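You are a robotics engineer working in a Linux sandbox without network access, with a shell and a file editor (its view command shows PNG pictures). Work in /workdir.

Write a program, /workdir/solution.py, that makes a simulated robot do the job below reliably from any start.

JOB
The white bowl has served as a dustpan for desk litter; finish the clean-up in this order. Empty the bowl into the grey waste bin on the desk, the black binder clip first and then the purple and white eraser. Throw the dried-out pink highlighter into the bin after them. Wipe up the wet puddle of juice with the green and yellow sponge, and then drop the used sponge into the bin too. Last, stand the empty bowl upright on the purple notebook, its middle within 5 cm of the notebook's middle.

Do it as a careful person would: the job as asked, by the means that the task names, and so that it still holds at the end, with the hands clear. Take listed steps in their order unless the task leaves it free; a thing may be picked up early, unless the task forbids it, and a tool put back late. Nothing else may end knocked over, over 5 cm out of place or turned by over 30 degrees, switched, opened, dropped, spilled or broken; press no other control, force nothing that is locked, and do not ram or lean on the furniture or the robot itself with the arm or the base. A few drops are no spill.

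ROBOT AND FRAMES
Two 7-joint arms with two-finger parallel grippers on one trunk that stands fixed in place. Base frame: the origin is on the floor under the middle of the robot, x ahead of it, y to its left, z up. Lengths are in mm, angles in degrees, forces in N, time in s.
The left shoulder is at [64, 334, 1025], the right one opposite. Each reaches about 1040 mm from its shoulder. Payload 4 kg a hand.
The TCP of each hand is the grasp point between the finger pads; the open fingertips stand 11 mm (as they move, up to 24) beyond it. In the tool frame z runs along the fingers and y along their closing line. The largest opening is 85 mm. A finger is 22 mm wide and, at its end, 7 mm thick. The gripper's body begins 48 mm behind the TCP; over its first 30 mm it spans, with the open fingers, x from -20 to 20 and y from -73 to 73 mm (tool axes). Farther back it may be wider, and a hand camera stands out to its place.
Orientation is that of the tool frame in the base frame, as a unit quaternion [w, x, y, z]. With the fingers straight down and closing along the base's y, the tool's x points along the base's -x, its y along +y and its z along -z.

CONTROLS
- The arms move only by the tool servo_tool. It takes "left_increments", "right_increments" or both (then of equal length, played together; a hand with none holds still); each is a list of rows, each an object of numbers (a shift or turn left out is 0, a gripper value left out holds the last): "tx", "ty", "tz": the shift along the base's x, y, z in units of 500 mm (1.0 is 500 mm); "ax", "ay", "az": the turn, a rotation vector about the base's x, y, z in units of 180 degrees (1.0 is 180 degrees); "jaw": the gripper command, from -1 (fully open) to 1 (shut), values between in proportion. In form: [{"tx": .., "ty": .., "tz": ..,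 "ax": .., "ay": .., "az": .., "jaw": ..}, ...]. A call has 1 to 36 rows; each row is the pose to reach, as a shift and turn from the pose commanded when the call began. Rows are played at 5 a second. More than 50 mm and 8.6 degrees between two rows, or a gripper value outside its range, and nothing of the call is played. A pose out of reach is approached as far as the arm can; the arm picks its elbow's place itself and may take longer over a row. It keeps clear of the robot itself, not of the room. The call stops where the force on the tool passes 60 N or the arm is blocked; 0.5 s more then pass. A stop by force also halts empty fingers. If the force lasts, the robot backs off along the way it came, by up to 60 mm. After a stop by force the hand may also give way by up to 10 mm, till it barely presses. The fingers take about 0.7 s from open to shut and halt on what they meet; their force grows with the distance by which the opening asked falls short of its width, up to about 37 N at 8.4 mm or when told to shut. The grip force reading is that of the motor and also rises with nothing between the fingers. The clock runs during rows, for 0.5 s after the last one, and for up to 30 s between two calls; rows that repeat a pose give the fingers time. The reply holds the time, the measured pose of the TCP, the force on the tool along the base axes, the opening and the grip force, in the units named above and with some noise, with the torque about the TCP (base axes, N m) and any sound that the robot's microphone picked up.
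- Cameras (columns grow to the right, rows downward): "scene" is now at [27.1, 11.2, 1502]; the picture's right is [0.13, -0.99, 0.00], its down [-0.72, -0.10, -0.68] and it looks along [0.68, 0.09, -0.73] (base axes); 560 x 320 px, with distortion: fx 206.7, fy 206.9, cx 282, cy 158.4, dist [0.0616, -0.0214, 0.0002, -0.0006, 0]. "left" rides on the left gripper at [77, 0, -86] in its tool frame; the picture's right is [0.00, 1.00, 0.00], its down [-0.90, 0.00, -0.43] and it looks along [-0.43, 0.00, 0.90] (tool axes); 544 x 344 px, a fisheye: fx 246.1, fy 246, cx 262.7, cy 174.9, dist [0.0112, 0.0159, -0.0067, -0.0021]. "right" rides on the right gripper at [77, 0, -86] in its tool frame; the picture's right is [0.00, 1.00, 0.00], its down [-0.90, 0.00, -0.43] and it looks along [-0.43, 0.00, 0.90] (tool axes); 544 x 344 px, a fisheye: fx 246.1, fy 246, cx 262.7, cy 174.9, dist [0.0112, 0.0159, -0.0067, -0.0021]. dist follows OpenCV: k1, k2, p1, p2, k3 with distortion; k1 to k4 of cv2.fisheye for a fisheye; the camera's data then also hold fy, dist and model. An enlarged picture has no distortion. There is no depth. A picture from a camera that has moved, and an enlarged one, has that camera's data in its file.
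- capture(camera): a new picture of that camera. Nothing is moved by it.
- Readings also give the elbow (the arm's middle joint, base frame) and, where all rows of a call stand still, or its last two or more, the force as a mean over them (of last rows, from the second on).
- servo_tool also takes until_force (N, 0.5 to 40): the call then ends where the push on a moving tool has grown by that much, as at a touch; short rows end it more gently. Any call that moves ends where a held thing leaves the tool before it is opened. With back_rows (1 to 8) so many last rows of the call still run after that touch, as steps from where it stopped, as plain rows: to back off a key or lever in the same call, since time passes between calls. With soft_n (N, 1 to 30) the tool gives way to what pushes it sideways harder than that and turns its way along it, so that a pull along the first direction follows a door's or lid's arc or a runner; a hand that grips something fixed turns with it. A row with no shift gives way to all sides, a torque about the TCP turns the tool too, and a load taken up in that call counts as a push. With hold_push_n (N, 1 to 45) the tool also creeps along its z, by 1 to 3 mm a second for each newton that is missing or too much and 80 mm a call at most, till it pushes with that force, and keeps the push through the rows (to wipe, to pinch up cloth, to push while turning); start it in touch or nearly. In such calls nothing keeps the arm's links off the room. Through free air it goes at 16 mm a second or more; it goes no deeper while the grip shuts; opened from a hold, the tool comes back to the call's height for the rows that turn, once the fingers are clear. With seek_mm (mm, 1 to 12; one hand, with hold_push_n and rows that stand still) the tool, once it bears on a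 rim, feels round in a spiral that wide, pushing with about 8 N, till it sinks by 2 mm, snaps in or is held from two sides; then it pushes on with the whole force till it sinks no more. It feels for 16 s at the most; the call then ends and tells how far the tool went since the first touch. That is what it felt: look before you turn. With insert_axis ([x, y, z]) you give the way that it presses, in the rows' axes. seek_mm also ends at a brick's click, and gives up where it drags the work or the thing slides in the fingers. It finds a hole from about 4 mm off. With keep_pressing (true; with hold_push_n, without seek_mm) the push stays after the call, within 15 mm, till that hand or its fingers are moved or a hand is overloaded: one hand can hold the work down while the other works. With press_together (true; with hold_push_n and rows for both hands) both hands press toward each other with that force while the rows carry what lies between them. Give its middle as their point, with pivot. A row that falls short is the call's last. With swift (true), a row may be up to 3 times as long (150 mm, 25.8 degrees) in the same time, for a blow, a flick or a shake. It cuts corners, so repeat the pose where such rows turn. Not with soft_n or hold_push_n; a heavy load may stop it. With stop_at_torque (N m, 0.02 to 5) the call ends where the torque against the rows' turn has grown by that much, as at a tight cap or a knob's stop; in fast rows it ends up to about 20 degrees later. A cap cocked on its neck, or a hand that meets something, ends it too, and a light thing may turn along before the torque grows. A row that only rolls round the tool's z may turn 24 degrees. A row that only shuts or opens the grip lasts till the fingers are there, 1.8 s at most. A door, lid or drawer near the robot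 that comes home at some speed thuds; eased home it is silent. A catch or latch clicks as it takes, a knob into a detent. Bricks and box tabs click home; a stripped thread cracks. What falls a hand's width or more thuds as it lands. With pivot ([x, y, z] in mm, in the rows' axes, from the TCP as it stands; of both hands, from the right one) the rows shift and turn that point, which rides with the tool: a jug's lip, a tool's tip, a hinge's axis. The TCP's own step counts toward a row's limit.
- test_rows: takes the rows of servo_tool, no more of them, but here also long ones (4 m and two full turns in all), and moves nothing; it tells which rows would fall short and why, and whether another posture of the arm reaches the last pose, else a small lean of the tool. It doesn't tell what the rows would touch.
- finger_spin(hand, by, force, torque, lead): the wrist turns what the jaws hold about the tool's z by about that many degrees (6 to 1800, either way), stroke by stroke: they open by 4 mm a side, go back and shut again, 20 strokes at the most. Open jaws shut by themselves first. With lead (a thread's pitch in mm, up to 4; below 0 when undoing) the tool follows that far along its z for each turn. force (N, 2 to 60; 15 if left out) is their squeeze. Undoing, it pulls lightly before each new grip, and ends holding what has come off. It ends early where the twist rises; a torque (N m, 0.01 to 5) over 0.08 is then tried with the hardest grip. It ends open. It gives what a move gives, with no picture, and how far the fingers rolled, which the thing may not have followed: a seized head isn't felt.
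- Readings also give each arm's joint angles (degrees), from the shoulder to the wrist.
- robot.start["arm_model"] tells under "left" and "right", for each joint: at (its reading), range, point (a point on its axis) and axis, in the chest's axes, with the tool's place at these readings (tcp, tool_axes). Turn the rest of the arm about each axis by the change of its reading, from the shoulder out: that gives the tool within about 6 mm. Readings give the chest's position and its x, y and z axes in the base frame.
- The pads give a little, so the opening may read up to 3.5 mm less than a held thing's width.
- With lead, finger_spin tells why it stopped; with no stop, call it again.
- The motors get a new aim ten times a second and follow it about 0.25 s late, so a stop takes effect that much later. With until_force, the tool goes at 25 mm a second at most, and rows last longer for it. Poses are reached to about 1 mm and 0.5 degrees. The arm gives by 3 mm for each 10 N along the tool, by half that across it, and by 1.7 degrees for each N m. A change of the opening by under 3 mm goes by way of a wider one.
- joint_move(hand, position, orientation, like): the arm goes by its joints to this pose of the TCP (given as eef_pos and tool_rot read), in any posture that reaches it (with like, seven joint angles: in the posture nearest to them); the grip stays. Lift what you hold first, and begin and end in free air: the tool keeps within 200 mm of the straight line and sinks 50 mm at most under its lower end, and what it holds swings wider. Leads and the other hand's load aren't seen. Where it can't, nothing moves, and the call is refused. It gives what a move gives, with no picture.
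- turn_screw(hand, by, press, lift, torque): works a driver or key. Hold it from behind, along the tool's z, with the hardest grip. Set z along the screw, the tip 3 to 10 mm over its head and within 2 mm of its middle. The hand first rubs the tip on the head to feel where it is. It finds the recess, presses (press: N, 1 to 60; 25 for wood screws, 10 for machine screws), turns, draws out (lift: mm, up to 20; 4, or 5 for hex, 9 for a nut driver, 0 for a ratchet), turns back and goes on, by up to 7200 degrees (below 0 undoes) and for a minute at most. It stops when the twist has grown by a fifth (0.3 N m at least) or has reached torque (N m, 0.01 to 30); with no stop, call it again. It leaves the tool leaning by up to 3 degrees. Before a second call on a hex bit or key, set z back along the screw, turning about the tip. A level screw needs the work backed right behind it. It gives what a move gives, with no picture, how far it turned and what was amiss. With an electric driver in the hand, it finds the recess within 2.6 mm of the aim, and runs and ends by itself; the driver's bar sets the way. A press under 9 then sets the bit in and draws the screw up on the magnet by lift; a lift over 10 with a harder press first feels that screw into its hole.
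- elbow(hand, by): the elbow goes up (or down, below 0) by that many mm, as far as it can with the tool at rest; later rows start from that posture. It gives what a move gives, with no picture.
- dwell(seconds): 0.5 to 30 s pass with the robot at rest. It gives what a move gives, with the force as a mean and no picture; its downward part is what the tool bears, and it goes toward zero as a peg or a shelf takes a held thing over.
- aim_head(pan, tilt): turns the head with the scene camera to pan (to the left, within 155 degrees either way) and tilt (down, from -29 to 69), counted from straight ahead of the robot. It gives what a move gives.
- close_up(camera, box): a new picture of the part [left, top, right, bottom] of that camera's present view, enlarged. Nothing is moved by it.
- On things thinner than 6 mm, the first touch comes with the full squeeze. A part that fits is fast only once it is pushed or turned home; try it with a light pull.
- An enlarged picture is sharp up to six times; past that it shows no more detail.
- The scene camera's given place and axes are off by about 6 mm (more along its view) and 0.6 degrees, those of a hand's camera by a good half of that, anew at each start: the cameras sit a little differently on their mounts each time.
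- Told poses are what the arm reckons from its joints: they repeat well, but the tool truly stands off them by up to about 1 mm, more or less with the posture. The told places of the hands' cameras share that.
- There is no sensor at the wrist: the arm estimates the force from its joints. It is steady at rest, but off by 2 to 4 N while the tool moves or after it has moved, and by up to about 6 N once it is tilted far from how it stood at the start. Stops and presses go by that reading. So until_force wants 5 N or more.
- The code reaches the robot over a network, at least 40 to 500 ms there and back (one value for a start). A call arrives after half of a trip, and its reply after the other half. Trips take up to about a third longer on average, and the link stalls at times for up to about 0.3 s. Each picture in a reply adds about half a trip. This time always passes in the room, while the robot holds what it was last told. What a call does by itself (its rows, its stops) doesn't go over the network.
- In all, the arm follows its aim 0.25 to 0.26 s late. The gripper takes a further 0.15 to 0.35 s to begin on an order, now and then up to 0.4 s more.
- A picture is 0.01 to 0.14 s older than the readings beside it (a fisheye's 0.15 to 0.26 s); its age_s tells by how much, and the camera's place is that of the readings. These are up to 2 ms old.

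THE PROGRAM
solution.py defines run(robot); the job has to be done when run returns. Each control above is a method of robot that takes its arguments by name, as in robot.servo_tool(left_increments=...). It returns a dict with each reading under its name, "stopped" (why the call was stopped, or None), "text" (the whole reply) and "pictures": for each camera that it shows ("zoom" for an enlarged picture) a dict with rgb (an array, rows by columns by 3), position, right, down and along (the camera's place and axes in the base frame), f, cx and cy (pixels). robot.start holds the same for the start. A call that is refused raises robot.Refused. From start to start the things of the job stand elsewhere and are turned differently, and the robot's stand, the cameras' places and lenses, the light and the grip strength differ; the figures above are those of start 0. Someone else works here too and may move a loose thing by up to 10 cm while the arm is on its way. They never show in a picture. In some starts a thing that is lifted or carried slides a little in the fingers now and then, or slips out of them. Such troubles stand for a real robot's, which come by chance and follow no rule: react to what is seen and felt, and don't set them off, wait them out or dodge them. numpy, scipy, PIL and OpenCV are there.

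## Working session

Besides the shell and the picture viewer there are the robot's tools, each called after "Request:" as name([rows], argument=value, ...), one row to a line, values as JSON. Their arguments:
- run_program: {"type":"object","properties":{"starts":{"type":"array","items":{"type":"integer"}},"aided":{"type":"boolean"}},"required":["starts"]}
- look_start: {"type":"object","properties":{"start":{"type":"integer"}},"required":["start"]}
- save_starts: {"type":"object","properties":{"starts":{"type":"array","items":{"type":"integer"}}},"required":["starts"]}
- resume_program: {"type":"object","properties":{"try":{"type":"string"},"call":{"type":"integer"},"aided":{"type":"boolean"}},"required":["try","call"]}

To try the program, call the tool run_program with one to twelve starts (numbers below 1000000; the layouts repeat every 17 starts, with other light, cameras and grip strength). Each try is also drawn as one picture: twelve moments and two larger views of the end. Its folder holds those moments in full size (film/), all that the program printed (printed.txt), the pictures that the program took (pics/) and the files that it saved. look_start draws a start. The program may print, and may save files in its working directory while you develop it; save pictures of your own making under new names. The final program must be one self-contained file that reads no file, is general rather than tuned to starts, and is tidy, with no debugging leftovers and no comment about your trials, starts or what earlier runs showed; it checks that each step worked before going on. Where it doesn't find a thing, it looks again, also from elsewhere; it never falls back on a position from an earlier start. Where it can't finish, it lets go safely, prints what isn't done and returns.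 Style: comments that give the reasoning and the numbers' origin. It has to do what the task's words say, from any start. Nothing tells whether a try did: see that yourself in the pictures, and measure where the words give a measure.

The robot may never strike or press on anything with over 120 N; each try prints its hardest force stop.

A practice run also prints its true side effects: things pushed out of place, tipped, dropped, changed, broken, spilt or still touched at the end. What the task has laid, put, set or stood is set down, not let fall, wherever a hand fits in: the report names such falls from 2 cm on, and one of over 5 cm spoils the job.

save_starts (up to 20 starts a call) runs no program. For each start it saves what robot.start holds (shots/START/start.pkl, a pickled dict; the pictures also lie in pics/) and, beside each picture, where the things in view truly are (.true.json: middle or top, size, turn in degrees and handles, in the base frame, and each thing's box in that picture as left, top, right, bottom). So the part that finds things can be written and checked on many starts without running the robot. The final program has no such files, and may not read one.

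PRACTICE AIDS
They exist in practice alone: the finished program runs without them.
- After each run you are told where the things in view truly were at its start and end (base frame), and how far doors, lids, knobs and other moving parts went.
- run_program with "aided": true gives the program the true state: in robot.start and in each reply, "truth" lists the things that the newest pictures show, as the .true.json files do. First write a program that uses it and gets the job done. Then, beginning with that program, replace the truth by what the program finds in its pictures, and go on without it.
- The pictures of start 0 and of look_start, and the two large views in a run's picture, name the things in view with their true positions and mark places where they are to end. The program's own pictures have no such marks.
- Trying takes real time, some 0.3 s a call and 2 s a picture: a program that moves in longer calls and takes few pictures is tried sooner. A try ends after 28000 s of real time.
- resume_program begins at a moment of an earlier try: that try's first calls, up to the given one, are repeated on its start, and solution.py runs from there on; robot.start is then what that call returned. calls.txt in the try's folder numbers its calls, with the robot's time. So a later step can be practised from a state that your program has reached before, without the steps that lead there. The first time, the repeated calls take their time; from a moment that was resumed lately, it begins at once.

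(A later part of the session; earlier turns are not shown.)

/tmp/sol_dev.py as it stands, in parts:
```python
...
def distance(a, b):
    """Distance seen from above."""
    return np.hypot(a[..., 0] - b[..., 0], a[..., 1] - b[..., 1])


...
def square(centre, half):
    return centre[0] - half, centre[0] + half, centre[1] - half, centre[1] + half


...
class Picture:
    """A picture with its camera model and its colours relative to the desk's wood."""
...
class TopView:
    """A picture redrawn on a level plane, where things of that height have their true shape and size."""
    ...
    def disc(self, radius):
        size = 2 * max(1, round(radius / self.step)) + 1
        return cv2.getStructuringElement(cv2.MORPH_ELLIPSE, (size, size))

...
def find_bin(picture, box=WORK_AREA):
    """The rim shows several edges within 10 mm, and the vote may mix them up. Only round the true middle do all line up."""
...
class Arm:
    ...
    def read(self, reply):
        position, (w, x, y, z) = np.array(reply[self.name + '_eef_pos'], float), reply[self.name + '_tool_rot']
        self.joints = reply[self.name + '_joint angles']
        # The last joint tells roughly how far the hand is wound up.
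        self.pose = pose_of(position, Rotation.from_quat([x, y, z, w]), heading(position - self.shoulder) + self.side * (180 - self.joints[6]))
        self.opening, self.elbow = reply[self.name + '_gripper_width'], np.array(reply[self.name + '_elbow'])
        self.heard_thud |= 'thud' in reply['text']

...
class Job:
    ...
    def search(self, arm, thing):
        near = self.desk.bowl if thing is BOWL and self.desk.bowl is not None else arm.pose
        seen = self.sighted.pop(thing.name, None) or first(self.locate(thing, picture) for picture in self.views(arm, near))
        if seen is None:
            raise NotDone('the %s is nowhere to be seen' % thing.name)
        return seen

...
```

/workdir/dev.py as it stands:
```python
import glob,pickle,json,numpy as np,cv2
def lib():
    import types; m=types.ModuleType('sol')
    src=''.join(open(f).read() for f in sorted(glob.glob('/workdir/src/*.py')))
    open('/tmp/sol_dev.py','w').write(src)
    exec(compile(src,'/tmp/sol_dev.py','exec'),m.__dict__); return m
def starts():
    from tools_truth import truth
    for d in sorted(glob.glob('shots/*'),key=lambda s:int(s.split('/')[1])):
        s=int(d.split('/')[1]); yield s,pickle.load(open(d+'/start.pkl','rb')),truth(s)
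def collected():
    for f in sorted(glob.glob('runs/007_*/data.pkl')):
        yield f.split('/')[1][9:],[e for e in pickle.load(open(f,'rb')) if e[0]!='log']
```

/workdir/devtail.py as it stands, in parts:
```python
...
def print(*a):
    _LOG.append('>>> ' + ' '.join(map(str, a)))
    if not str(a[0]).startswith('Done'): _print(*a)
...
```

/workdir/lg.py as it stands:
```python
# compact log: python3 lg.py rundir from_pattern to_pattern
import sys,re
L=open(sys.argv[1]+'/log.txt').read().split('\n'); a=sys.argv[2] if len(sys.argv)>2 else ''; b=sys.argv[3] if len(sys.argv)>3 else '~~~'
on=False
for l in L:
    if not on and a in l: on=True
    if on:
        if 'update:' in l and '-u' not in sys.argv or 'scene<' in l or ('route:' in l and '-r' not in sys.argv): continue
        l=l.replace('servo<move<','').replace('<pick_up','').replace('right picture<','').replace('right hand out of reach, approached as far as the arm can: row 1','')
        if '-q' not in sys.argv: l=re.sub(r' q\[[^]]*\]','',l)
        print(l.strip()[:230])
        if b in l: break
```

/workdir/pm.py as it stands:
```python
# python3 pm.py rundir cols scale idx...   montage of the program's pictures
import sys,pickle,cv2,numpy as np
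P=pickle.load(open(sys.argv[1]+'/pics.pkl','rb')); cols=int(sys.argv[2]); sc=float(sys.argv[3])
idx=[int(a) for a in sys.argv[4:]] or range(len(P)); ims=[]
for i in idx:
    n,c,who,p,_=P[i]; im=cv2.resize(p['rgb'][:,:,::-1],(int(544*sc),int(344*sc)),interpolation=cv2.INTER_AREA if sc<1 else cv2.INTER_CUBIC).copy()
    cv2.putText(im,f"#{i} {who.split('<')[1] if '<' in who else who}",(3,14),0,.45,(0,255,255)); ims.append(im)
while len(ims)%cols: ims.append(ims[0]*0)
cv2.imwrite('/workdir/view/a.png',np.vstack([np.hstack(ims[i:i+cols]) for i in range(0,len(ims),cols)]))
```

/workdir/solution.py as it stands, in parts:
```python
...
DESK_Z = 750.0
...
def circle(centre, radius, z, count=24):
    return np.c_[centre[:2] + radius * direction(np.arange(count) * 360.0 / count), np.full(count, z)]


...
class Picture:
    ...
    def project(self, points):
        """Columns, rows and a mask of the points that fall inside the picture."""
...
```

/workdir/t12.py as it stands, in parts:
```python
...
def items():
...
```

```bash
cd /workdir && python3 lg.py runs/034_start365 "Done: find" "nowhere" | cut -c1-210 | head -48; echo; for s in 357 359 327; do grep -B6 "not in the hand" runs/034_start$s/log.txt | grep -v "update:" | sed -E 's/ q\[[^]]*\]//; s/ e\[[^]]*\]//; s/servo<move<//' | cut -c1-200; done
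```

```text
>>> Done: find the bin and the bowl
best_grasp: [462 -160 789 -94 -6.1 -3.5] gaps [1.7 inf 51 76]
17 t36 r go<approach n20  pos[450 -166 888] w41.7 f0 F[-0.8 -0.6 1.2] e[228 -316 1410]
19 pic#9 approach
locate: binder clip [464 -160] a265
best_grasp: [462 -161 788 -95 -6.1 -3.5] gaps [2.4 inf 52 75]
20 t43 r pick_up n14 {'until_force': 8.0} pos[462 -162 788] w41.7 f0 F[-2.3 0.4 1.7] e[303 -282 1365]
21 t45 r grip n3  pos[462 -162 788] w32.5 f30 F[0.1 0.1 0.2] e[304 -283 1364]
locate: eraser [469 -187] a175 39x27
shed (20, 30, 0) 0.8
22 t50 r shed n20  pos[457 -174 865] w32.5 f30 F[-0.8 0.2 1.1] e[319 -444 1336]
23 t52 r shed n5  pos[456 -184 886] w32.5 f30 F[-0.1 0.6 -0.1] e[248 -363 1400]
24 pic#10 shed
locate: eraser [467 -168] a18 38x24
plan_release: [486 72 1080 -75 0.0 0.0] depth 190 gaps [108 123 20 49]
26 t57 r go<throw_away n14  pos[486 73 1079] w32.5 f30 F[-1.1 -1.0 0.9] e[310 -181 1329]
28 pic#13 throw_away
29 t67 r throw_away n20 {'until_force': 8.0} pos[487 71 900] w32.5 f30 F[1.0 0.9 1.2] e[344 -193 1303]
30 t68 r throw_away n3 {'until_force': 8.0} pos[486 71 890] w32.5 f30 F[-0.3 0.6 1.4] e[344 -191 1302]
31 t70 r grip<throw_away n3  pos[486 71 890] w84.8 f0 F[-0.4 0.2 1.5] e[344 -191 1302]
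32 t73 r throw_away n10  pos[487 71 1081] w84.8 f0 F[-0.9 0.0 0.8] e[309 -182 1330]
33 t75 r go<look_at<look_into_bin<landed_in_bin n4  pos[480 42 1159] w84.8 f0 F[-0.4 -0.2 -1.3] e[285 -265 1374]
34 pic#14 look_at<look_into_bin<landed_in_bin<throw_away
in_bin: binder clip False
35 t79 r go<look_at<look_into_bin<landed_in_bin n15  pos[438 69 1158] w84.8 f0 F[-0.1 0.4 0.6] e[202 -230 1408]
36 pic#15 look_at<look_into_bin<landed_in_bin<throw_away
in_bin: binder clip False
>>> Trying again: the binder clip is not to be seen in the bin
37 t82 r go<look_at<views n7  pos[421 23 1079] w84.8 f0 F[-0.4 0.4 0.5] e[191 -286 1422]
38 pic#16 look_at<views<first<search
locate: binder clip None
locate: binder clip None
40 t88 r go<look_at<views n16  pos[546 -216 1079] w84.8 f0 F[-0.6 1.3 0.8] e[329 -389 1343]
41 t90 r go<look_at<views<first<search n0 {'by': 200} pos[546 -216 1078] w84.8 f0 F[-1.7 0.8 1.2] e[302 -317 1369]
42 pic#18 look_at<views<first<search
locate: binder clip None
43 t95 r go<look_at<views n17  pos[635 -136 1078] w84.8 f0 F[-2.2 -0.4 0.7] e[264 -247 1383]
44 pic#19 look_at<views<first<search
locate: binder clip [422 -600] a204
best_grasp: [422 -600 777 -156 0.0 0.0] gaps [4.1 243 405 40]
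45 t100 r go<approach n15  pos[421 -600 877] w40.8 f0 F[-1.4 0.7 1.0] e[260 -418 1385]
47 pic#21 approach
locate: binder clip None
>>> Trying again: the binder clip is not where it was
48 t104 r go<look_at<views n8  pos[401 -642 1078] w85.2 f0 F[-0.7 0.6 0.5] e[184 -448 1409]
49 pic#22 look_at<views<first<search
locate: binder clip None
locate: binder clip [475 -193] a108

      best_grasp: [480 -120 789 -193 3.5 -6.1] gaps [2.7 inf 61 61]
 20 t40 r pick_up n12 {'until_force': 8.0} pos[481 -120 789] w41.2 f0 F[-0.3 1.7 0.1] 
 21 t41 r grip<pick_up n3  pos[481 -120 790] w32.4 f33 F[0.0 1.5 0.2] 
      locate: eraser [507 -117] a77 39x29
      shed (0, -30, 12) 1.3
 22 t43 r shed<pick_up n20  pos[480 -121 820] w0.0 f20 F[-0.3 1.6 -0.6] stopped in row 8 (right hand): the held thing left the tool; the commanded pose is now the measured one
>>> Trying again: the binder clip is not in the hand
      best_grasp: [475 -243 788 -185 -6.1 3.5] gaps [2.2 inf 90 57]
 20 t48 r pick_up n13 {'until_force': 8.0} pos[475 -243 788] w41.2 f0 F[-1.7 2.4 0.5] 
 21 t50 r grip<pick_up n3  pos[475 -243 789] w31.9 f31 F[-1.8 2.2 2.5] 
      locate: eraser [450 -251] a85 39x28
      shed (100, 30, 0) 1.9
 22 t52 r shed<pick_up n20  pos[472 -240 818] w0.0 f18 F[-1.9 0.5 -0.4] stopped in row 7 (right hand): the held thing left the tool; the commanded pose is now the measured one
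>>> Trying again: the binder clip is not in the hand
 54 pic#22 right picture<approach<pick_up
      locate: highlighter [642 -19.4] a7 118x19
      best_grasp: [655 -20 779 -173 3.5 -6.1] gaps [2.4 9.5 21 42]
 55 t130 r pick_up n13 {'until_force': 8.0} pos[655 -20 780] w32.0 f0 F[0.8 -1.9 2.1] 
 56 t131 r grip<pick_up n3  pos[655 -20 780] w0.0 f29 F[0.8 -2.0 1.9] 
>>> Trying again: the highlighter is not in the hand
```

```bash
cd /workdir && cat src/20_find.py
```

```text
# ---------------------------------------------------------------- finding things
# Colours as (red, yellow) relative to the wood: grey and white (-0.25, -0.39), purple (0, -0.8),
# pink (0.12, -0.45), green (-0.68, -0.05), juice (0.09, 0.07). The limits lie about half way
# between a colour and what surrounds it, so that blur does not move an outline.

def is_wood(c):
    return (abs(c[..., 0]) < 0.07) & (abs(c[..., 1]) < 0.16) & (c[..., 2] > -1.1)


def is_juice(c):
    return (c[..., 0] > 0.05) & (c[..., 0] < 0.25) & (c[..., 1] > 0) & (c[..., 1] < 0.3) & (c[..., 2] > -0.8)


def is_grey(c):
    return (abs(c[..., 0] + 0.24) < 0.09) & (abs(c[..., 1] + 0.39) < 0.14)


def is_purple(c):
    return (c[..., 1] < -0.56) & (c[..., 0] > -0.19) & (c[..., 0] < 0.25)


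def is_pink(c):
    return (c[..., 0] > -0.03) & (c[..., 1] < -0.23) & (c[..., 1] > -0.68) & (c[..., 0] - c[..., 1] > 0.26)


def is_green(c):
    return (c[..., 0] < -0.38) & (c[..., 1] > -0.28)


def is_sponge(c):
    """Its green scouring side or its yellow foam."""
    return is_green(c) | ((c[..., 1] > 0.22) & (c[..., 0] < 0.03))


def correlate(image, kernel):
    return cv2.filter2D(image.astype(np.float32), -1, kernel.astype(np.float32), borderType=cv2.BORDER_CONSTANT)


def edge_field(image, faint):
    """Edges as complex numbers of twice their angle, so that dark-to-light and light-to-dark count alike.

    So do all edges that are steeper than `faint`.
    """
    image = cv2.GaussianBlur(image.astype(np.float32), (0, 0), 1.0)
    slope = cv2.Sobel(image, cv2.CV_32F, 0, 1) + 1j * cv2.Sobel(image, cv2.CV_32F, 1, 0)
    return slope**2 / (abs(slope)**2 + faint**2)


def edge_match(edges, outline):
    """For every place of an outline, the share of it that runs along edges."""
    return (correlate(edges.real, outline.real) + correlate(edges.imag, outline.imag)) / abs(outline).sum()


def find_ring(picture, box, z, radius, least_light):
    """The middle of a level rim of known radius with a grey or white inside (bin, bowl), or None.

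    Every edge votes for the middles that it is a tangent to, so a partly hidden rim is still found.
    Shading is filtered out first, and multiples of the edges' angles narrow the vote to within some 12 degrees.
    """
    step = radius / 50
    view = TopView(picture, (box[0] - radius, box[1] + radius, box[2] - radius, box[3] + radius), z, step)
    blue = view.light - view.red / 3 - 2 * view.yellow / 3
    edges = edge_field(blue - cv2.GaussianBlur(blue, (0, 0), 3), 0.15) * ~view.grown(~view.seen, 3 * step)
    i, j = np.mgrid[-54:55, -54:55]
    ring = np.exp(-(np.hypot(i, j) - 49.5)**2 / 2)
    votes = np.mean([edge_match(abs(edges) * np.exp(1j * k * np.angle(edges)), ring * np.exp(2j * k * np.arctan2(j, i)))
                     for k in (2, 3, 4)], axis=0)
    inner = (np.hypot(i, j) < 46) & (np.hypot(i, j) > 28)
    grey = correlate(is_grey(view.colour) & view.seen & (view.light > least_light), inner)
    score = np.where(grey > 0.6 * correlate(view.seen, inner) + 1, votes, 0)
    best = np.unravel_index(score.argmax(), score.shape)
    if score[best] < 0.17:          # half a rim gathers 0.2 or more, outlines that meet by chance 0.14 at most
        return None
    near = (np.hypot(*(np.indices(score.shape) - np.reshape(best, (2, 1, 1)))) < 3) & (score > 0.8 * score[best])
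    return np.average(view.points[near][:, :2], axis=0, weights=score[near] - 0.8 * score[best])


def spokes_round(centre, radii, z):
    """Points on 90 spokes, one row for each."""
    flat = centre + direction(np.arange(0, 360, 4))[:, None] * radii[:, None]
    return np.dstack([flat, np.full(flat.shape[:2], z)])


def find_bin(picture, box=WORK_AREA):
    """The rim shows several edges within 10 mm, and the vote may mix them up. Only round the true middle do all line up."""
    def sharpness(middle):
        colours, seen = picture.sample(spokes_round(middle, BIN_RADIUS + np.arange(-15.0, 9), BIN_TOP - 2))
        edges = np.minimum(np.linalg.norm(np.diff(colours, axis=1), axis=-1), 0.1) * seen.all(axis=1, keepdims=True)
        return edges.mean(axis=0).var()

    centre = find_ring(picture, box, BIN_TOP - 2, BIN_RADIUS - 1, least_light=-2.0)
    if centre is None:
        return None
    return Blob(max(centre + list(itertools.product(range(-10, 11, 2), repeat=2)), key=sharpness), 0.0)


def find_bowl(picture, box=WORK_AREA, stands_on=DESK_Z):
    """The upright bowl, with points on its outer edge, or None."""
    z = stands_on + BOWL_HEIGHT - 2         # the rounded rim is widest 2 mm below its top
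    centre = find_ring(picture, box, z, BOWL_RADIUS, least_light=-0.25)
    if centre is None:
        return None
    # The edge is where the white falls off most steeply along each radius.
    spokes = spokes_round(centre, BOWL_RADIUS + np.arange(-6, 7, 0.25), z)
    blue, seen = picture.sample(spokes, picture.data['rgb'][..., 2].astype(np.float32))
    fall = -ndimage.gaussian_filter1d(blue, 3, axis=1, order=1, mode='nearest')
    weight = np.maximum(fall - 0.6 * fall.max(axis=1, keepdims=True), 0) + 1e-9
    edge = (spokes * weight[..., None]).sum(axis=1) / weight.sum(axis=1, keepdims=True)
    clear = seen.all(axis=1) & (fall.max(axis=1) > 0.5 * np.median(fall.max(axis=1)))
    points = edge[clear]
    if len(points) < 25:
        return None
    fit = optimize.least_squares(lambda c: distance(points, c) - c[2], [*centre, BOWL_RADIUS], loss='cauchy', f_scale=0.5)
    return Blob(fit.x[:2], 0.0, points=points[abs(fit.fun) < 1.5])


def hand_camera_error(sightings):
    """How a hand camera really sits, from (picture, bowl) pairs taken from several sides.

    The bowl stays where it is while the hand turns, so whatever it seems to move is the camera's
    error. Returns the error and the misfit (mm) of the worst picture, large if the bowl was moved.
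    """
    def misfits(x):
        return [distance(picture.corrected(bowl.points, x[:6]), x[6:8]) - x[8] for picture, bowl in sightings]

    def residuals(x):
        # A picture's points share the 0.4 mm or so by which the arm's pose is off, so together they weigh as
        # a few. The last terms keep the result near what the mount allows (2.5 mm, 0.25 degrees an axis).
        return np.concatenate([m * np.sqrt(3 / len(m)) / 0.4 for m in misfits(x)]
                              + [x[:3] / 2.5, x[3:6] / 0.25, [(x[8] - BOWL_RADIUS) / 0.4]])

    x = optimize.least_squares(residuals, [0] * 6 + [*sightings[-1][1].centre, BOWL_RADIUS]).x
    return x[:6], max(np.sqrt(np.mean(m**2)) for m in misfits(x))


def scene_camera_error(picture, seen, true):
    """The least error of the scene camera's mount (4 mm, 0.4 degrees an axis) that brings seen points onto true ones."""
    def residuals(x):
        return np.r_[(picture.corrected(seen, x) - true).ravel() / 1.5, x[:3] / 4, x[3:] / 0.4]

    return optimize.least_squares(residuals, np.zeros(6)).x


def best_match(blobs, length, width, slack):
    """The patch whose outline is nearest to length x width, if within a factor of slack and filled out."""
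    def misfit(blob):
        return max(abs(np.log(blob.length / length)), abs(np.log(blob.width / width)))

    fitting = [blob for blob in blobs if misfit(blob) < np.log(slack) and blob.area > 0.4 * blob.length * blob.width]
    return min(fitting, key=misfit, default=None)


def step_for(box):
    """Fine steps for a look at one thing, coarse ones for a search of the desk."""
    return 0.5 if box[1] - box[0] < 250 else 1.5


def find_notebook(picture, box=WORK_AREA):
    """The purple cover; the bowl or the hand may cut it into pieces, as long as its corners show."""
    view = TopView(picture, box, DESK_Z + NOTEBOOK_SIZE[2], 2.0)
    pieces = view.blobs(is_purple(view.colour), 12, 4, 500)
    if not pieces:
        return None
    largest = max(pieces, key=lambda piece: piece.area)
    whole = blob_of(np.vstack([p.points for p in pieces if distance(p.centre, largest.centre) < 220]), view.step)
    fits = np.allclose((whole.length, whole.width), NOTEBOOK_SIZE[:2], rtol=0.12)
    return whole if fits else best_match(pieces, *NOTEBOOK_SIZE[:2], slack=1.12)


def find_highlighter(picture, box, possible):
    view = TopView(picture, box, DESK_Z + HIGHLIGHTER_SIZE[2] / 2, step_for(box))
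    pink = is_pink(view.colour) & (view.light > -0.55)      # the floor has a like hue, but is dark
    blobs = [blob for blob in view.blobs(pink, 6, 3, 700) if possible(blob.centre)]
    return best_match(blobs, HIGHLIGHTER_SIZE[0] - 8, HIGHLIGHTER_SIZE[1], slack=1.55)      # 8 mm of it are white


def find_sponge(picture, box, possible):
    """The sponge's green top; failing that, its whole outline, as when it has fallen over."""
    view = TopView(picture, box, DESK_Z + SPONGE_SIZE[2] - 3, step_for(box))     # its upper edges are rounded
    for colour, width, slack in ((is_green, SPONGE_SIZE[1], 1.2), (is_sponge, SPONGE_SIZE[1], 1.5)):
        blobs = [blob for blob in view.blobs(colour(view.colour), 4, 3, 2000) if possible(blob.centre)]
        sponge = best_match(blobs, SPONGE_SIZE[0], width, slack)
        if sponge:
            return sponge
    return None


def find_eraser(picture, box, possible):
    view = TopView(picture, box, DESK_Z + BOWL_FLOOR + ERASER_SIZE[2] - 1, step_for(box))
    blobs = [blob for blob in view.blobs(is_purple(view.colour), 4, 2, 250) if possible(blob.centre)]
    return best_match(blobs, SLEEVE_LENGTH, ERASER_SIZE[1], slack=1.6)


def darkness_of(view):
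    """The brightness without the clip's glints, which can be as white as the bowl, and without the eraser's dark sleeve."""
    light = np.where(is_purple(view.colour) | ~view.seen, np.maximum(view.light, 0), view.light).astype(np.float32)
    return cv2.morphologyEx(light, cv2.MORPH_OPEN, view.disc(9))


def dark_spots(picture, box, z):
    """Colourless spots of about the clip's size that are much darker than all round them, darkest first."""
    view = TopView(picture, (box[0] - 40, box[1] + 40, box[2] - 40, box[3] + 40), z, 1.5)
    core = cv2.blur(darkness_of(view), (9, 9))
    # The surround is judged by its darkest eighth, which rules out the edges and ends of large dark things.
    reach = np.round(direction(np.arange(0, 360, 15)) * 34 / view.step).astype(int)
    around = np.sort([np.roll(core, shift, axis=(0, 1)) for shift in reach], axis=0)[3]
    grey = cv2.blur((is_grey(view.colour) & view.seen).astype(np.float32), (7, 7))
    contrast = np.where(grey > 0.6, around - core, 0)
    peaks = (contrast > 0.25) & (contrast == ndimage.maximum_filter(contrast, 15))
    spots = view.points[peaks][np.argsort(-contrast[peaks])][:, :2]
    return [s for s in spots if box[0] <= s[0] <= box[1] and box[2] <= s[1] <= box[3]]


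def fit_clip(picture, spot, z):
    """The best fit of the clip's wedge-shaped body near a dark spot, with its score.

    Shadows beside it are as dark as it is, so a threshold would give it a wrong shape. Its known outline is
    matched instead: only in the true place is it dark inside and has an edge along all of its sides.
    """
    view = TopView(picture, square(spot, 44), z, 0.5)
    light, edges = darkness_of(view), edge_field(view.light, 0.2)
    corners = np.array([(x, y, up) for y in (-1, 1) for x, up in ((-1, -1), (-1, 1), (1, 0))]) * CLIP_SIZE / 2
    middle, half = np.r_[spot, z], 54
    best_score, best = 0.0, None
    for angle in range(0, 360, 4):
        outline = (picture.onto(middle + about_vertical(angle).apply(corners), z) - middle)[:, 1::-1] / view.step + half
        shape = np.zeros((2 * half + 1, 2 * half + 1), np.uint8)
        cv2.fillConvexPoly(shape, cv2.convexHull(np.round(outline * 16).astype(np.int32)), 1, shift=4)
        outside = cv2.dilate(shape, view.disc(2)) - shape
        darker = correlate(light, outside / outside.sum() - shape / shape.sum())
        score = (edge_match(edges, edge_field(shape, 10.0)) + 0.3 * darker) * (darker > 0.15)
        score = score[half:-half, half:-half]
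        if score.max() > best_score:
            i, j = np.unravel_index(score.argmax(), score.shape)
            best_score, best = score.max(), Blob(view.points[i + half, j + half, :2], float(angle))
    return best_score, best


def find_clip(picture, box, possible):
    z = DESK_Z + BOWL_FLOOR + CLIP_SIZE[2] / 2
    spots = [spot for spot in dark_spots(picture, box, z) if possible(spot)]
    score, clip = max((fit_clip(picture, spot, z) for spot in spots[:3]), key=lambda fit: fit[0], default=(0, None))
    if score < 0.56:        # the clip scores 0.6 to 1.1, a crisp shadow about 0.5
        return None
    eraser = find_eraser(picture, square(clip.centre, 80), lambda spot: distance(spot, clip.centre) < 45)
    if not eraser or abs(wrap(eraser.angle + 90 - clip.angle, 180)) > 25:
        return clip
    # Shadows blur where the body ends towards the handles. An eraser across the handles is the better guide:
    # the 22 mm wide fingers then have to go down beside it, with 5 mm to spare.
    across = direction(eraser.angle + 90)
    offset = across @ (clip.centre - eraser.centre)
    return Blob(clip.centre + across * (np.sign(offset) * (ERASER_SIZE[1] / 2 + 16) - offset), eraser.angle + 90)


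def find_juice(picture, box, possible):
    """All wet patches. They are faint, so the grain of the wood and of the picture is blurred away first."""
    view = TopView(picture, box, DESK_Z, 1.5)
    wet = is_juice(cv2.GaussianBlur(view.colour, (0, 0), 1.3))
    return [blob for blob in view.blobs(wet, 3, 3, 80) if possible(blob.centre)]
```

```bash
cd /workdir && python3 pm.py runs/034_start365 2 1.6 13 14 15 16; python3 - <<'EOF'
import glob,re
from collections import Counter
C=Counter()
for d in sorted(glob.glob('/workdir/runs/0[23][346]_*/log.txt')):
    L=open(d).read().split('\n')
    for i,l in enumerate(L):
        if 'grip<throw_away' in l:
            z=re.search(r'pos\[\S+ \S+ (\S+)\]',l)[1]; th='thud' in l or 'thud' in L[i+1]
            r=next((m for m in L[i:i+12] if 'in_bin:' in m),'').split(':')[-1].strip()
            C[r,int(z)//20*20,th]+=1
for k in sorted(C): print(k,C[k])
EOF
```

```text
Traceback (most recent call last):
  File "<stdin>", line 8, in <module>
TypeError: 'NoneType' object is not subscriptable
```

View /workdir/view/a.png

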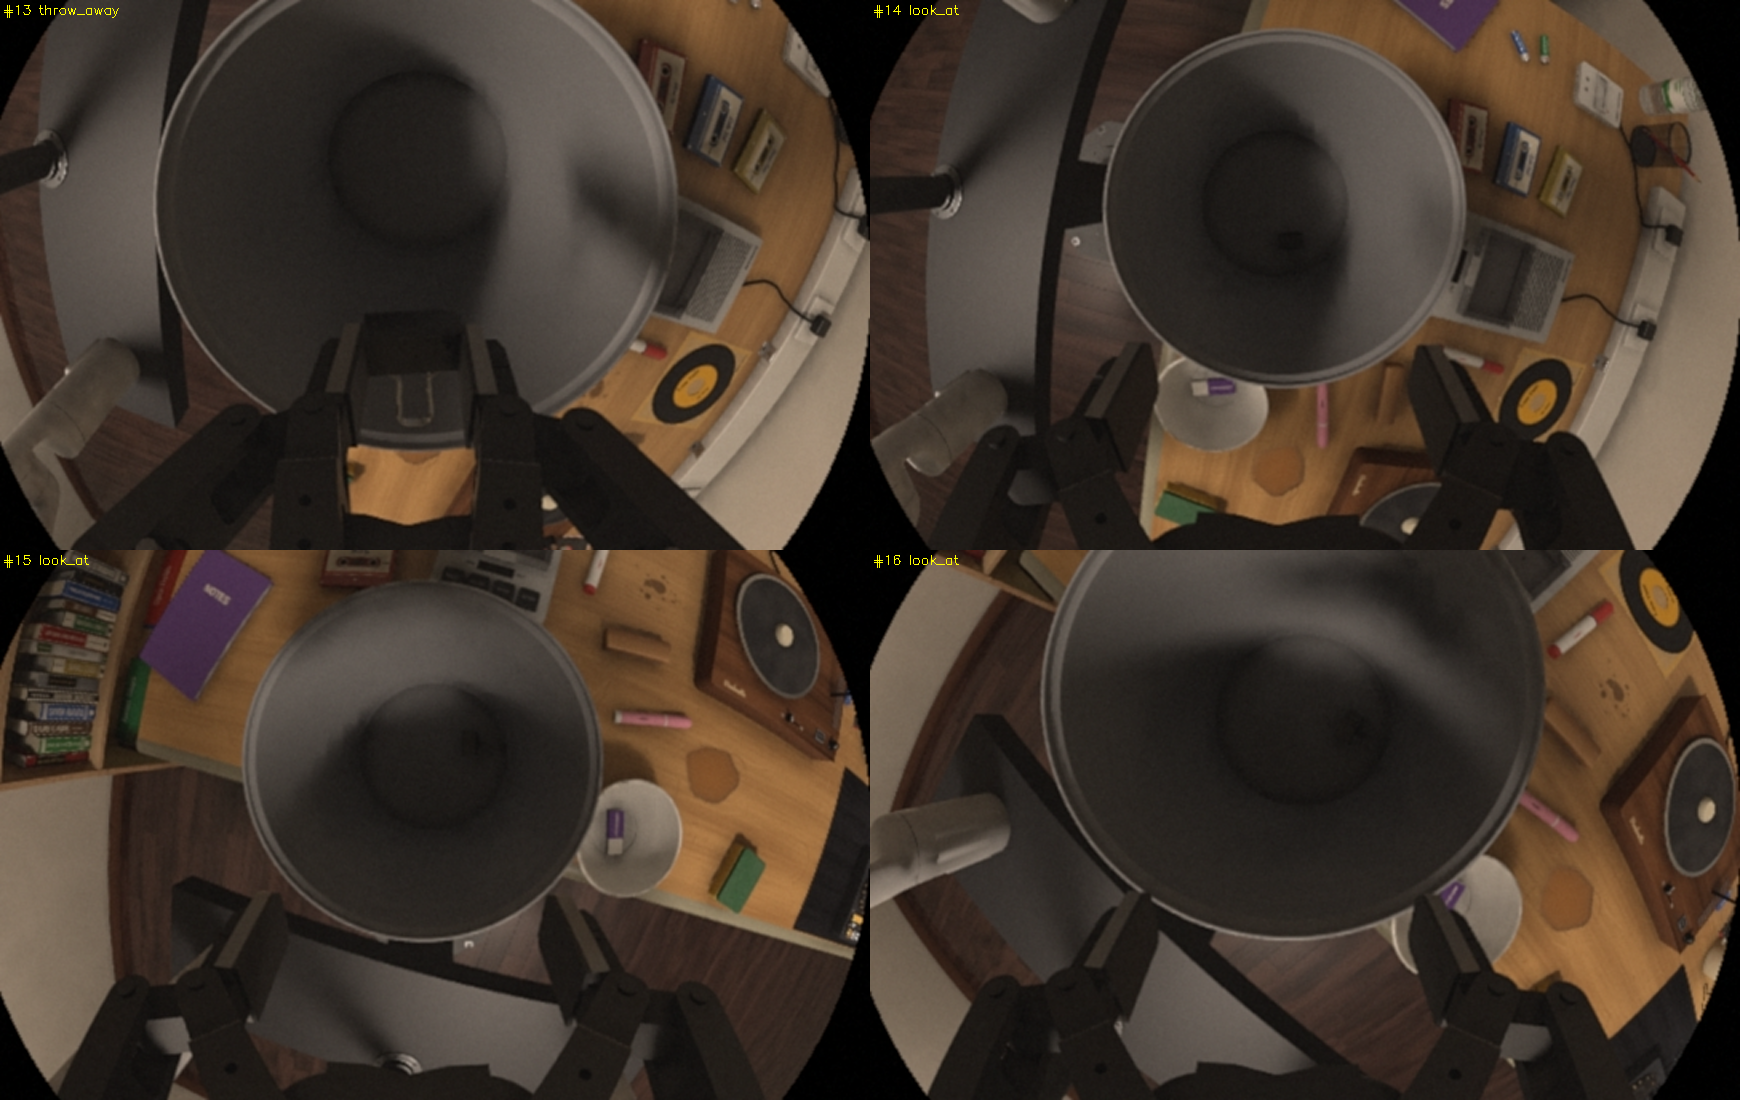

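```bash
cd /workdir && python3 - <<'EOF'
import glob,re
from collections import Counter
C=Counter()
for d in sorted(glob.glob('/workdir/runs/0[23][346]_*/log.txt')):
    L=open(d).read().split('\n')
    for i,l in enumerate(L):
        if ' grip<throw_away' in l and 'pos[' in l:
            z=re.search(r'pos\[\S+ \S+ ([^]]+)\]',l)[1]; th='thud' in l or 'thud' in L[i+1]
            r=next((m for m in L[i:i+12] if 'in_bin:' in m),'').split(':')[-1].strip()
            C[r,int(z)//30*30,th]+=1
for k in sorted(C): print(k,C[k])
EOF
cat > t30.py <<'EOF'
from dev import *
import re
S=lib(); R={0:[],1:[]}
for d in sorted(glob.glob('/workdir/runs/0[123][34678]_*/')):
    try: P=pickle.load(open(d+'pics.pkl','rb'))
    except Exception: continue
    seen=0
    for n,cam,who,data,last in P:
        if 'look_into_bin' not in who: continue
        pos='landed' in who
        if pos: seen+=1
        if seen>1: break
        pic=S.Picture(data); b=S.find_bin(pic,S.square(np.array(last['right_eef_pos']),200))
        if b is None: continue
        view=S.TopView(pic,S.square(b.centre,120),762,1.5); r=S.distance(view.points,b.centre)
        light=cv2.GaussianBlur(view.light,(0,0),2.5)
        dark=cv2.morphologyEx(light,cv2.MORPH_BLACKHAT,view.disc(24))
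        dark=cv2.morphologyEx(dark,cv2.MORPH_OPEN,view.disc(6))
        lines = cv2.morphologyEx(view.light, cv2.MORPH_TOPHAT, view.disc(5))[view.seen&(r<95)]
        R[int(pos)].append((dark[r<72].max(), lines.max() > 0.05 + 2.5 * np.percentile(lines, 90), d[14:-1]))
print('neg',np.sort([a for a,*_ in R[0]]).round(2)[::-1][:20], sum(b for _,b,_ in R[0]), len(R[0]))
print('pos',np.sort([a for a,*_ in R[1]]).round(2)[:40], sum(b for _,b,_ in R[1]), len(R[1]))
print('pos, no wires',[(round(float(a),2),c) for a,b,c in R[1] if not b])
EOF
python3 t30.py
```

```text
('binder clip False', 870, False) 1
('binder clip False', 870, True) 6
('binder clip False', 900, True) 1
('binder clip True', 870, False) 4
('binder clip True', 870, True) 23
('binder clip True', 900, True) 1
('eraser True', 870, False) 9
('eraser True', 870, True) 26
('highlighter True', 870, False) 9
('highlighter True', 870, True) 18
('highlighter True', 900, False) 3
('highlighter True', 900, True) 2
('highlighter True', 960, False) 1
('highlighter True', 990, True) 2
('sponge True', 870, False) 23
('sponge True', 870, True) 6
('sponge True', 900, False) 1
('sponge True', 900, True) 3
('sponge True', 960, True) 2Traceback (most recent call last):
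  File "/workdir/t30.py", line 13, in <module>
    pic=S.Picture(data); b=S.find_bin(pic,S.square(np.array(last['right_eef_pos']),200))
                                                            ~~~~^^^^^^^^^^^^^^^^^
KeyError: 'right_eef_pos'
```

```bash
cd /workdir && sed -i "s/np.array(last\['right_eef_pos'\])/np.array(data['position'])/" t30.py && python3 t30.py
```

```text
neg [0.4  0.25 0.22 0.2  0.19 0.19 0.19 0.19 0.18 0.17 0.17 0.17 0.16 0.16
 0.16 0.15 0.15 0.15 0.15 0.15] 38 129
pos [0.07 0.09 0.09 0.11 0.11 0.12 0.12 0.12 0.12 0.12 0.13 0.13 0.13 0.13
 0.13 0.13 0.14 0.14 0.14 0.14 0.14 0.14 0.14 0.14 0.14 0.14 0.15 0.15
 0.15 0.15 0.15 0.16 0.16 0.16 0.17 0.17 0.17 0.17 0.17 0.17] 58 74
pos, no wires [(0.18, '014_start226'), (0.24, '016_start256'), (0.23, '016_start257'), (0.13, '017_start302'), (0.2, '018_start313'), (0.23, '018_start316'), (0.18, '018_start318'), (0.2, '018_start321'), (0.19, '026_start328'), (0.23, '026_start330'), (0.15, '033_start346'), (0.17, '033_start349'), (0.17, '033_start355'), (0.12, '034_start327'), (0.21, '034_start362'), (0.27, '034_start365')]
```

```bash
cd /workdir && cat src/*.py > solution.py; cat >> solution.py <<'EOF'

def run(robot):
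    import pickle
    p = Picture(robot.capture(camera='right')['pictures']['right'])
    u, v, _ = p.project(circle(np.array([480., 91]), 95, DESK_Z))
    r = robot.close_up(camera='right', box=[int(u.min()), int(v.min()), int(u.max()), int(v.max())])
    z = r['pictures']['zoom']; print({k: (x.shape if k == 'rgb' else x) for k, x in z.items()}, list(r), r['text'][:300])
    pickle.dump(z, open('z.pkl', 'wb'))
EOF
```

```text
(no output)
```

Request:
resume_program(try="034_start365", call=33)

```text
start 365: the program ran to its end; ended at 76 s after 2 calls; force stops 0; side effects: sponge was laid on the spill, not wiped over it; picture: runs/035_start365/film.png
truly, at the start (base frame, mm): binder clip middle [464.0, -175.0, 766.0], turned 177.0 degrees; waste bin middle [480.0, 91.0, 885.0], turned 82.0 degrees; eraser middle [459.0, -187.0, 770.0], turned 176.0 degrees; highlighter middle [623.0, -183.0, 758.0], turned -73.0 degrees; sponge middle [453.0, -423.0, 766.0]; cereal bowl middle [459.0, -175.0, 784.0], turned 88.0 degrees; notebook middle [600.0, 489.0, 756.0], turned -112.0 degrees
truly, at the end (base frame, mm): binder clip middle [514.0, 36.0, 762.0], turned -164.0 degrees; waste bin middle [480.0, 91.0, 885.0], turned 82.0 degrees; eraser middle [458.0, -174.0, 764.0], turned -161.0 degrees; highlighter middle [623.0, -183.0, 758.0], turned -73.0 degrees; sponge middle [453.0, -423.0, 766.0]; cereal bowl middle [459.0, -175.0, 784.0], turned 88.0 degrees; notebook middle [600.0, 489.0, 756.0], turned -112.0 degrees
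truly, parts that move: tape rewind key slides from 0 (shut) to 2 (open) mm: -0 at the start, -0 to -0 on the way, -0 at the end; tape play key slides from 0 (shut) to 2 (open) mm: -0 at the start, -0 to -0 on the way, -0 at the end; tape record key slides from 0 (shut) to 2 (open) mm: -0 at the start, -0 to -0 on the way, -0 at the end; tape recorder lid turns from 0 (shut) to 100 (open) degrees: -0 at the start, -0 to -0 on the way, -0 at the end; record player start key slides from 0 (shut) to 2 (open) mm: -0 at the start, -0 to -0 on the way, -0 at the end; platter turns from 0 (shut) to 360 (open) degrees: -0 at the start, -0 to -0 on the way, -0 at the end; top desk drawers desk drawer slides from 0 (shut) to 385 (open) mm: 0 at the start, 0 to 0 on the way, 0 at the end
{'position': array([ 459.9,   94.6, 1259.7]), 'right': array([0.9653, 0.2522, 0.067 ]), 'down': array([ 0.2335, -0.9494,  0.2097]), 'along': array([ 0.1165, -0.1867, -0.9755]), 'f': 1375.8, 'cx': 321.5, 'cy': 560.1, 'age_s': 0.243, 'rgb': (544, 544, 3)} ['stopped', 'text', '5.59 times; it has an f, cx and cy of its own', 'pictures'] 5.59 times; it has an f, cx and cy of its own
```

```bash
cd /workdir && python3 - <<'EOF'
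import pickle,numpy as np,cv2
from PIL import Image
z=pickle.load(open('runs/035_start365/z.pkl','rb')); a=z['rgb']; print(a.min(),np.median(a),a.max())
g=cv2.GaussianBlur(a.astype(np.float32).mean(2),(0,0),1.2)
Image.fromarray(np.hstack([a,np.dstack([np.clip((g-15)*6,0,255).astype(np.uint8)]*3)])).save('view/a.png')
EOF
```

```text
17 50.0 187
```

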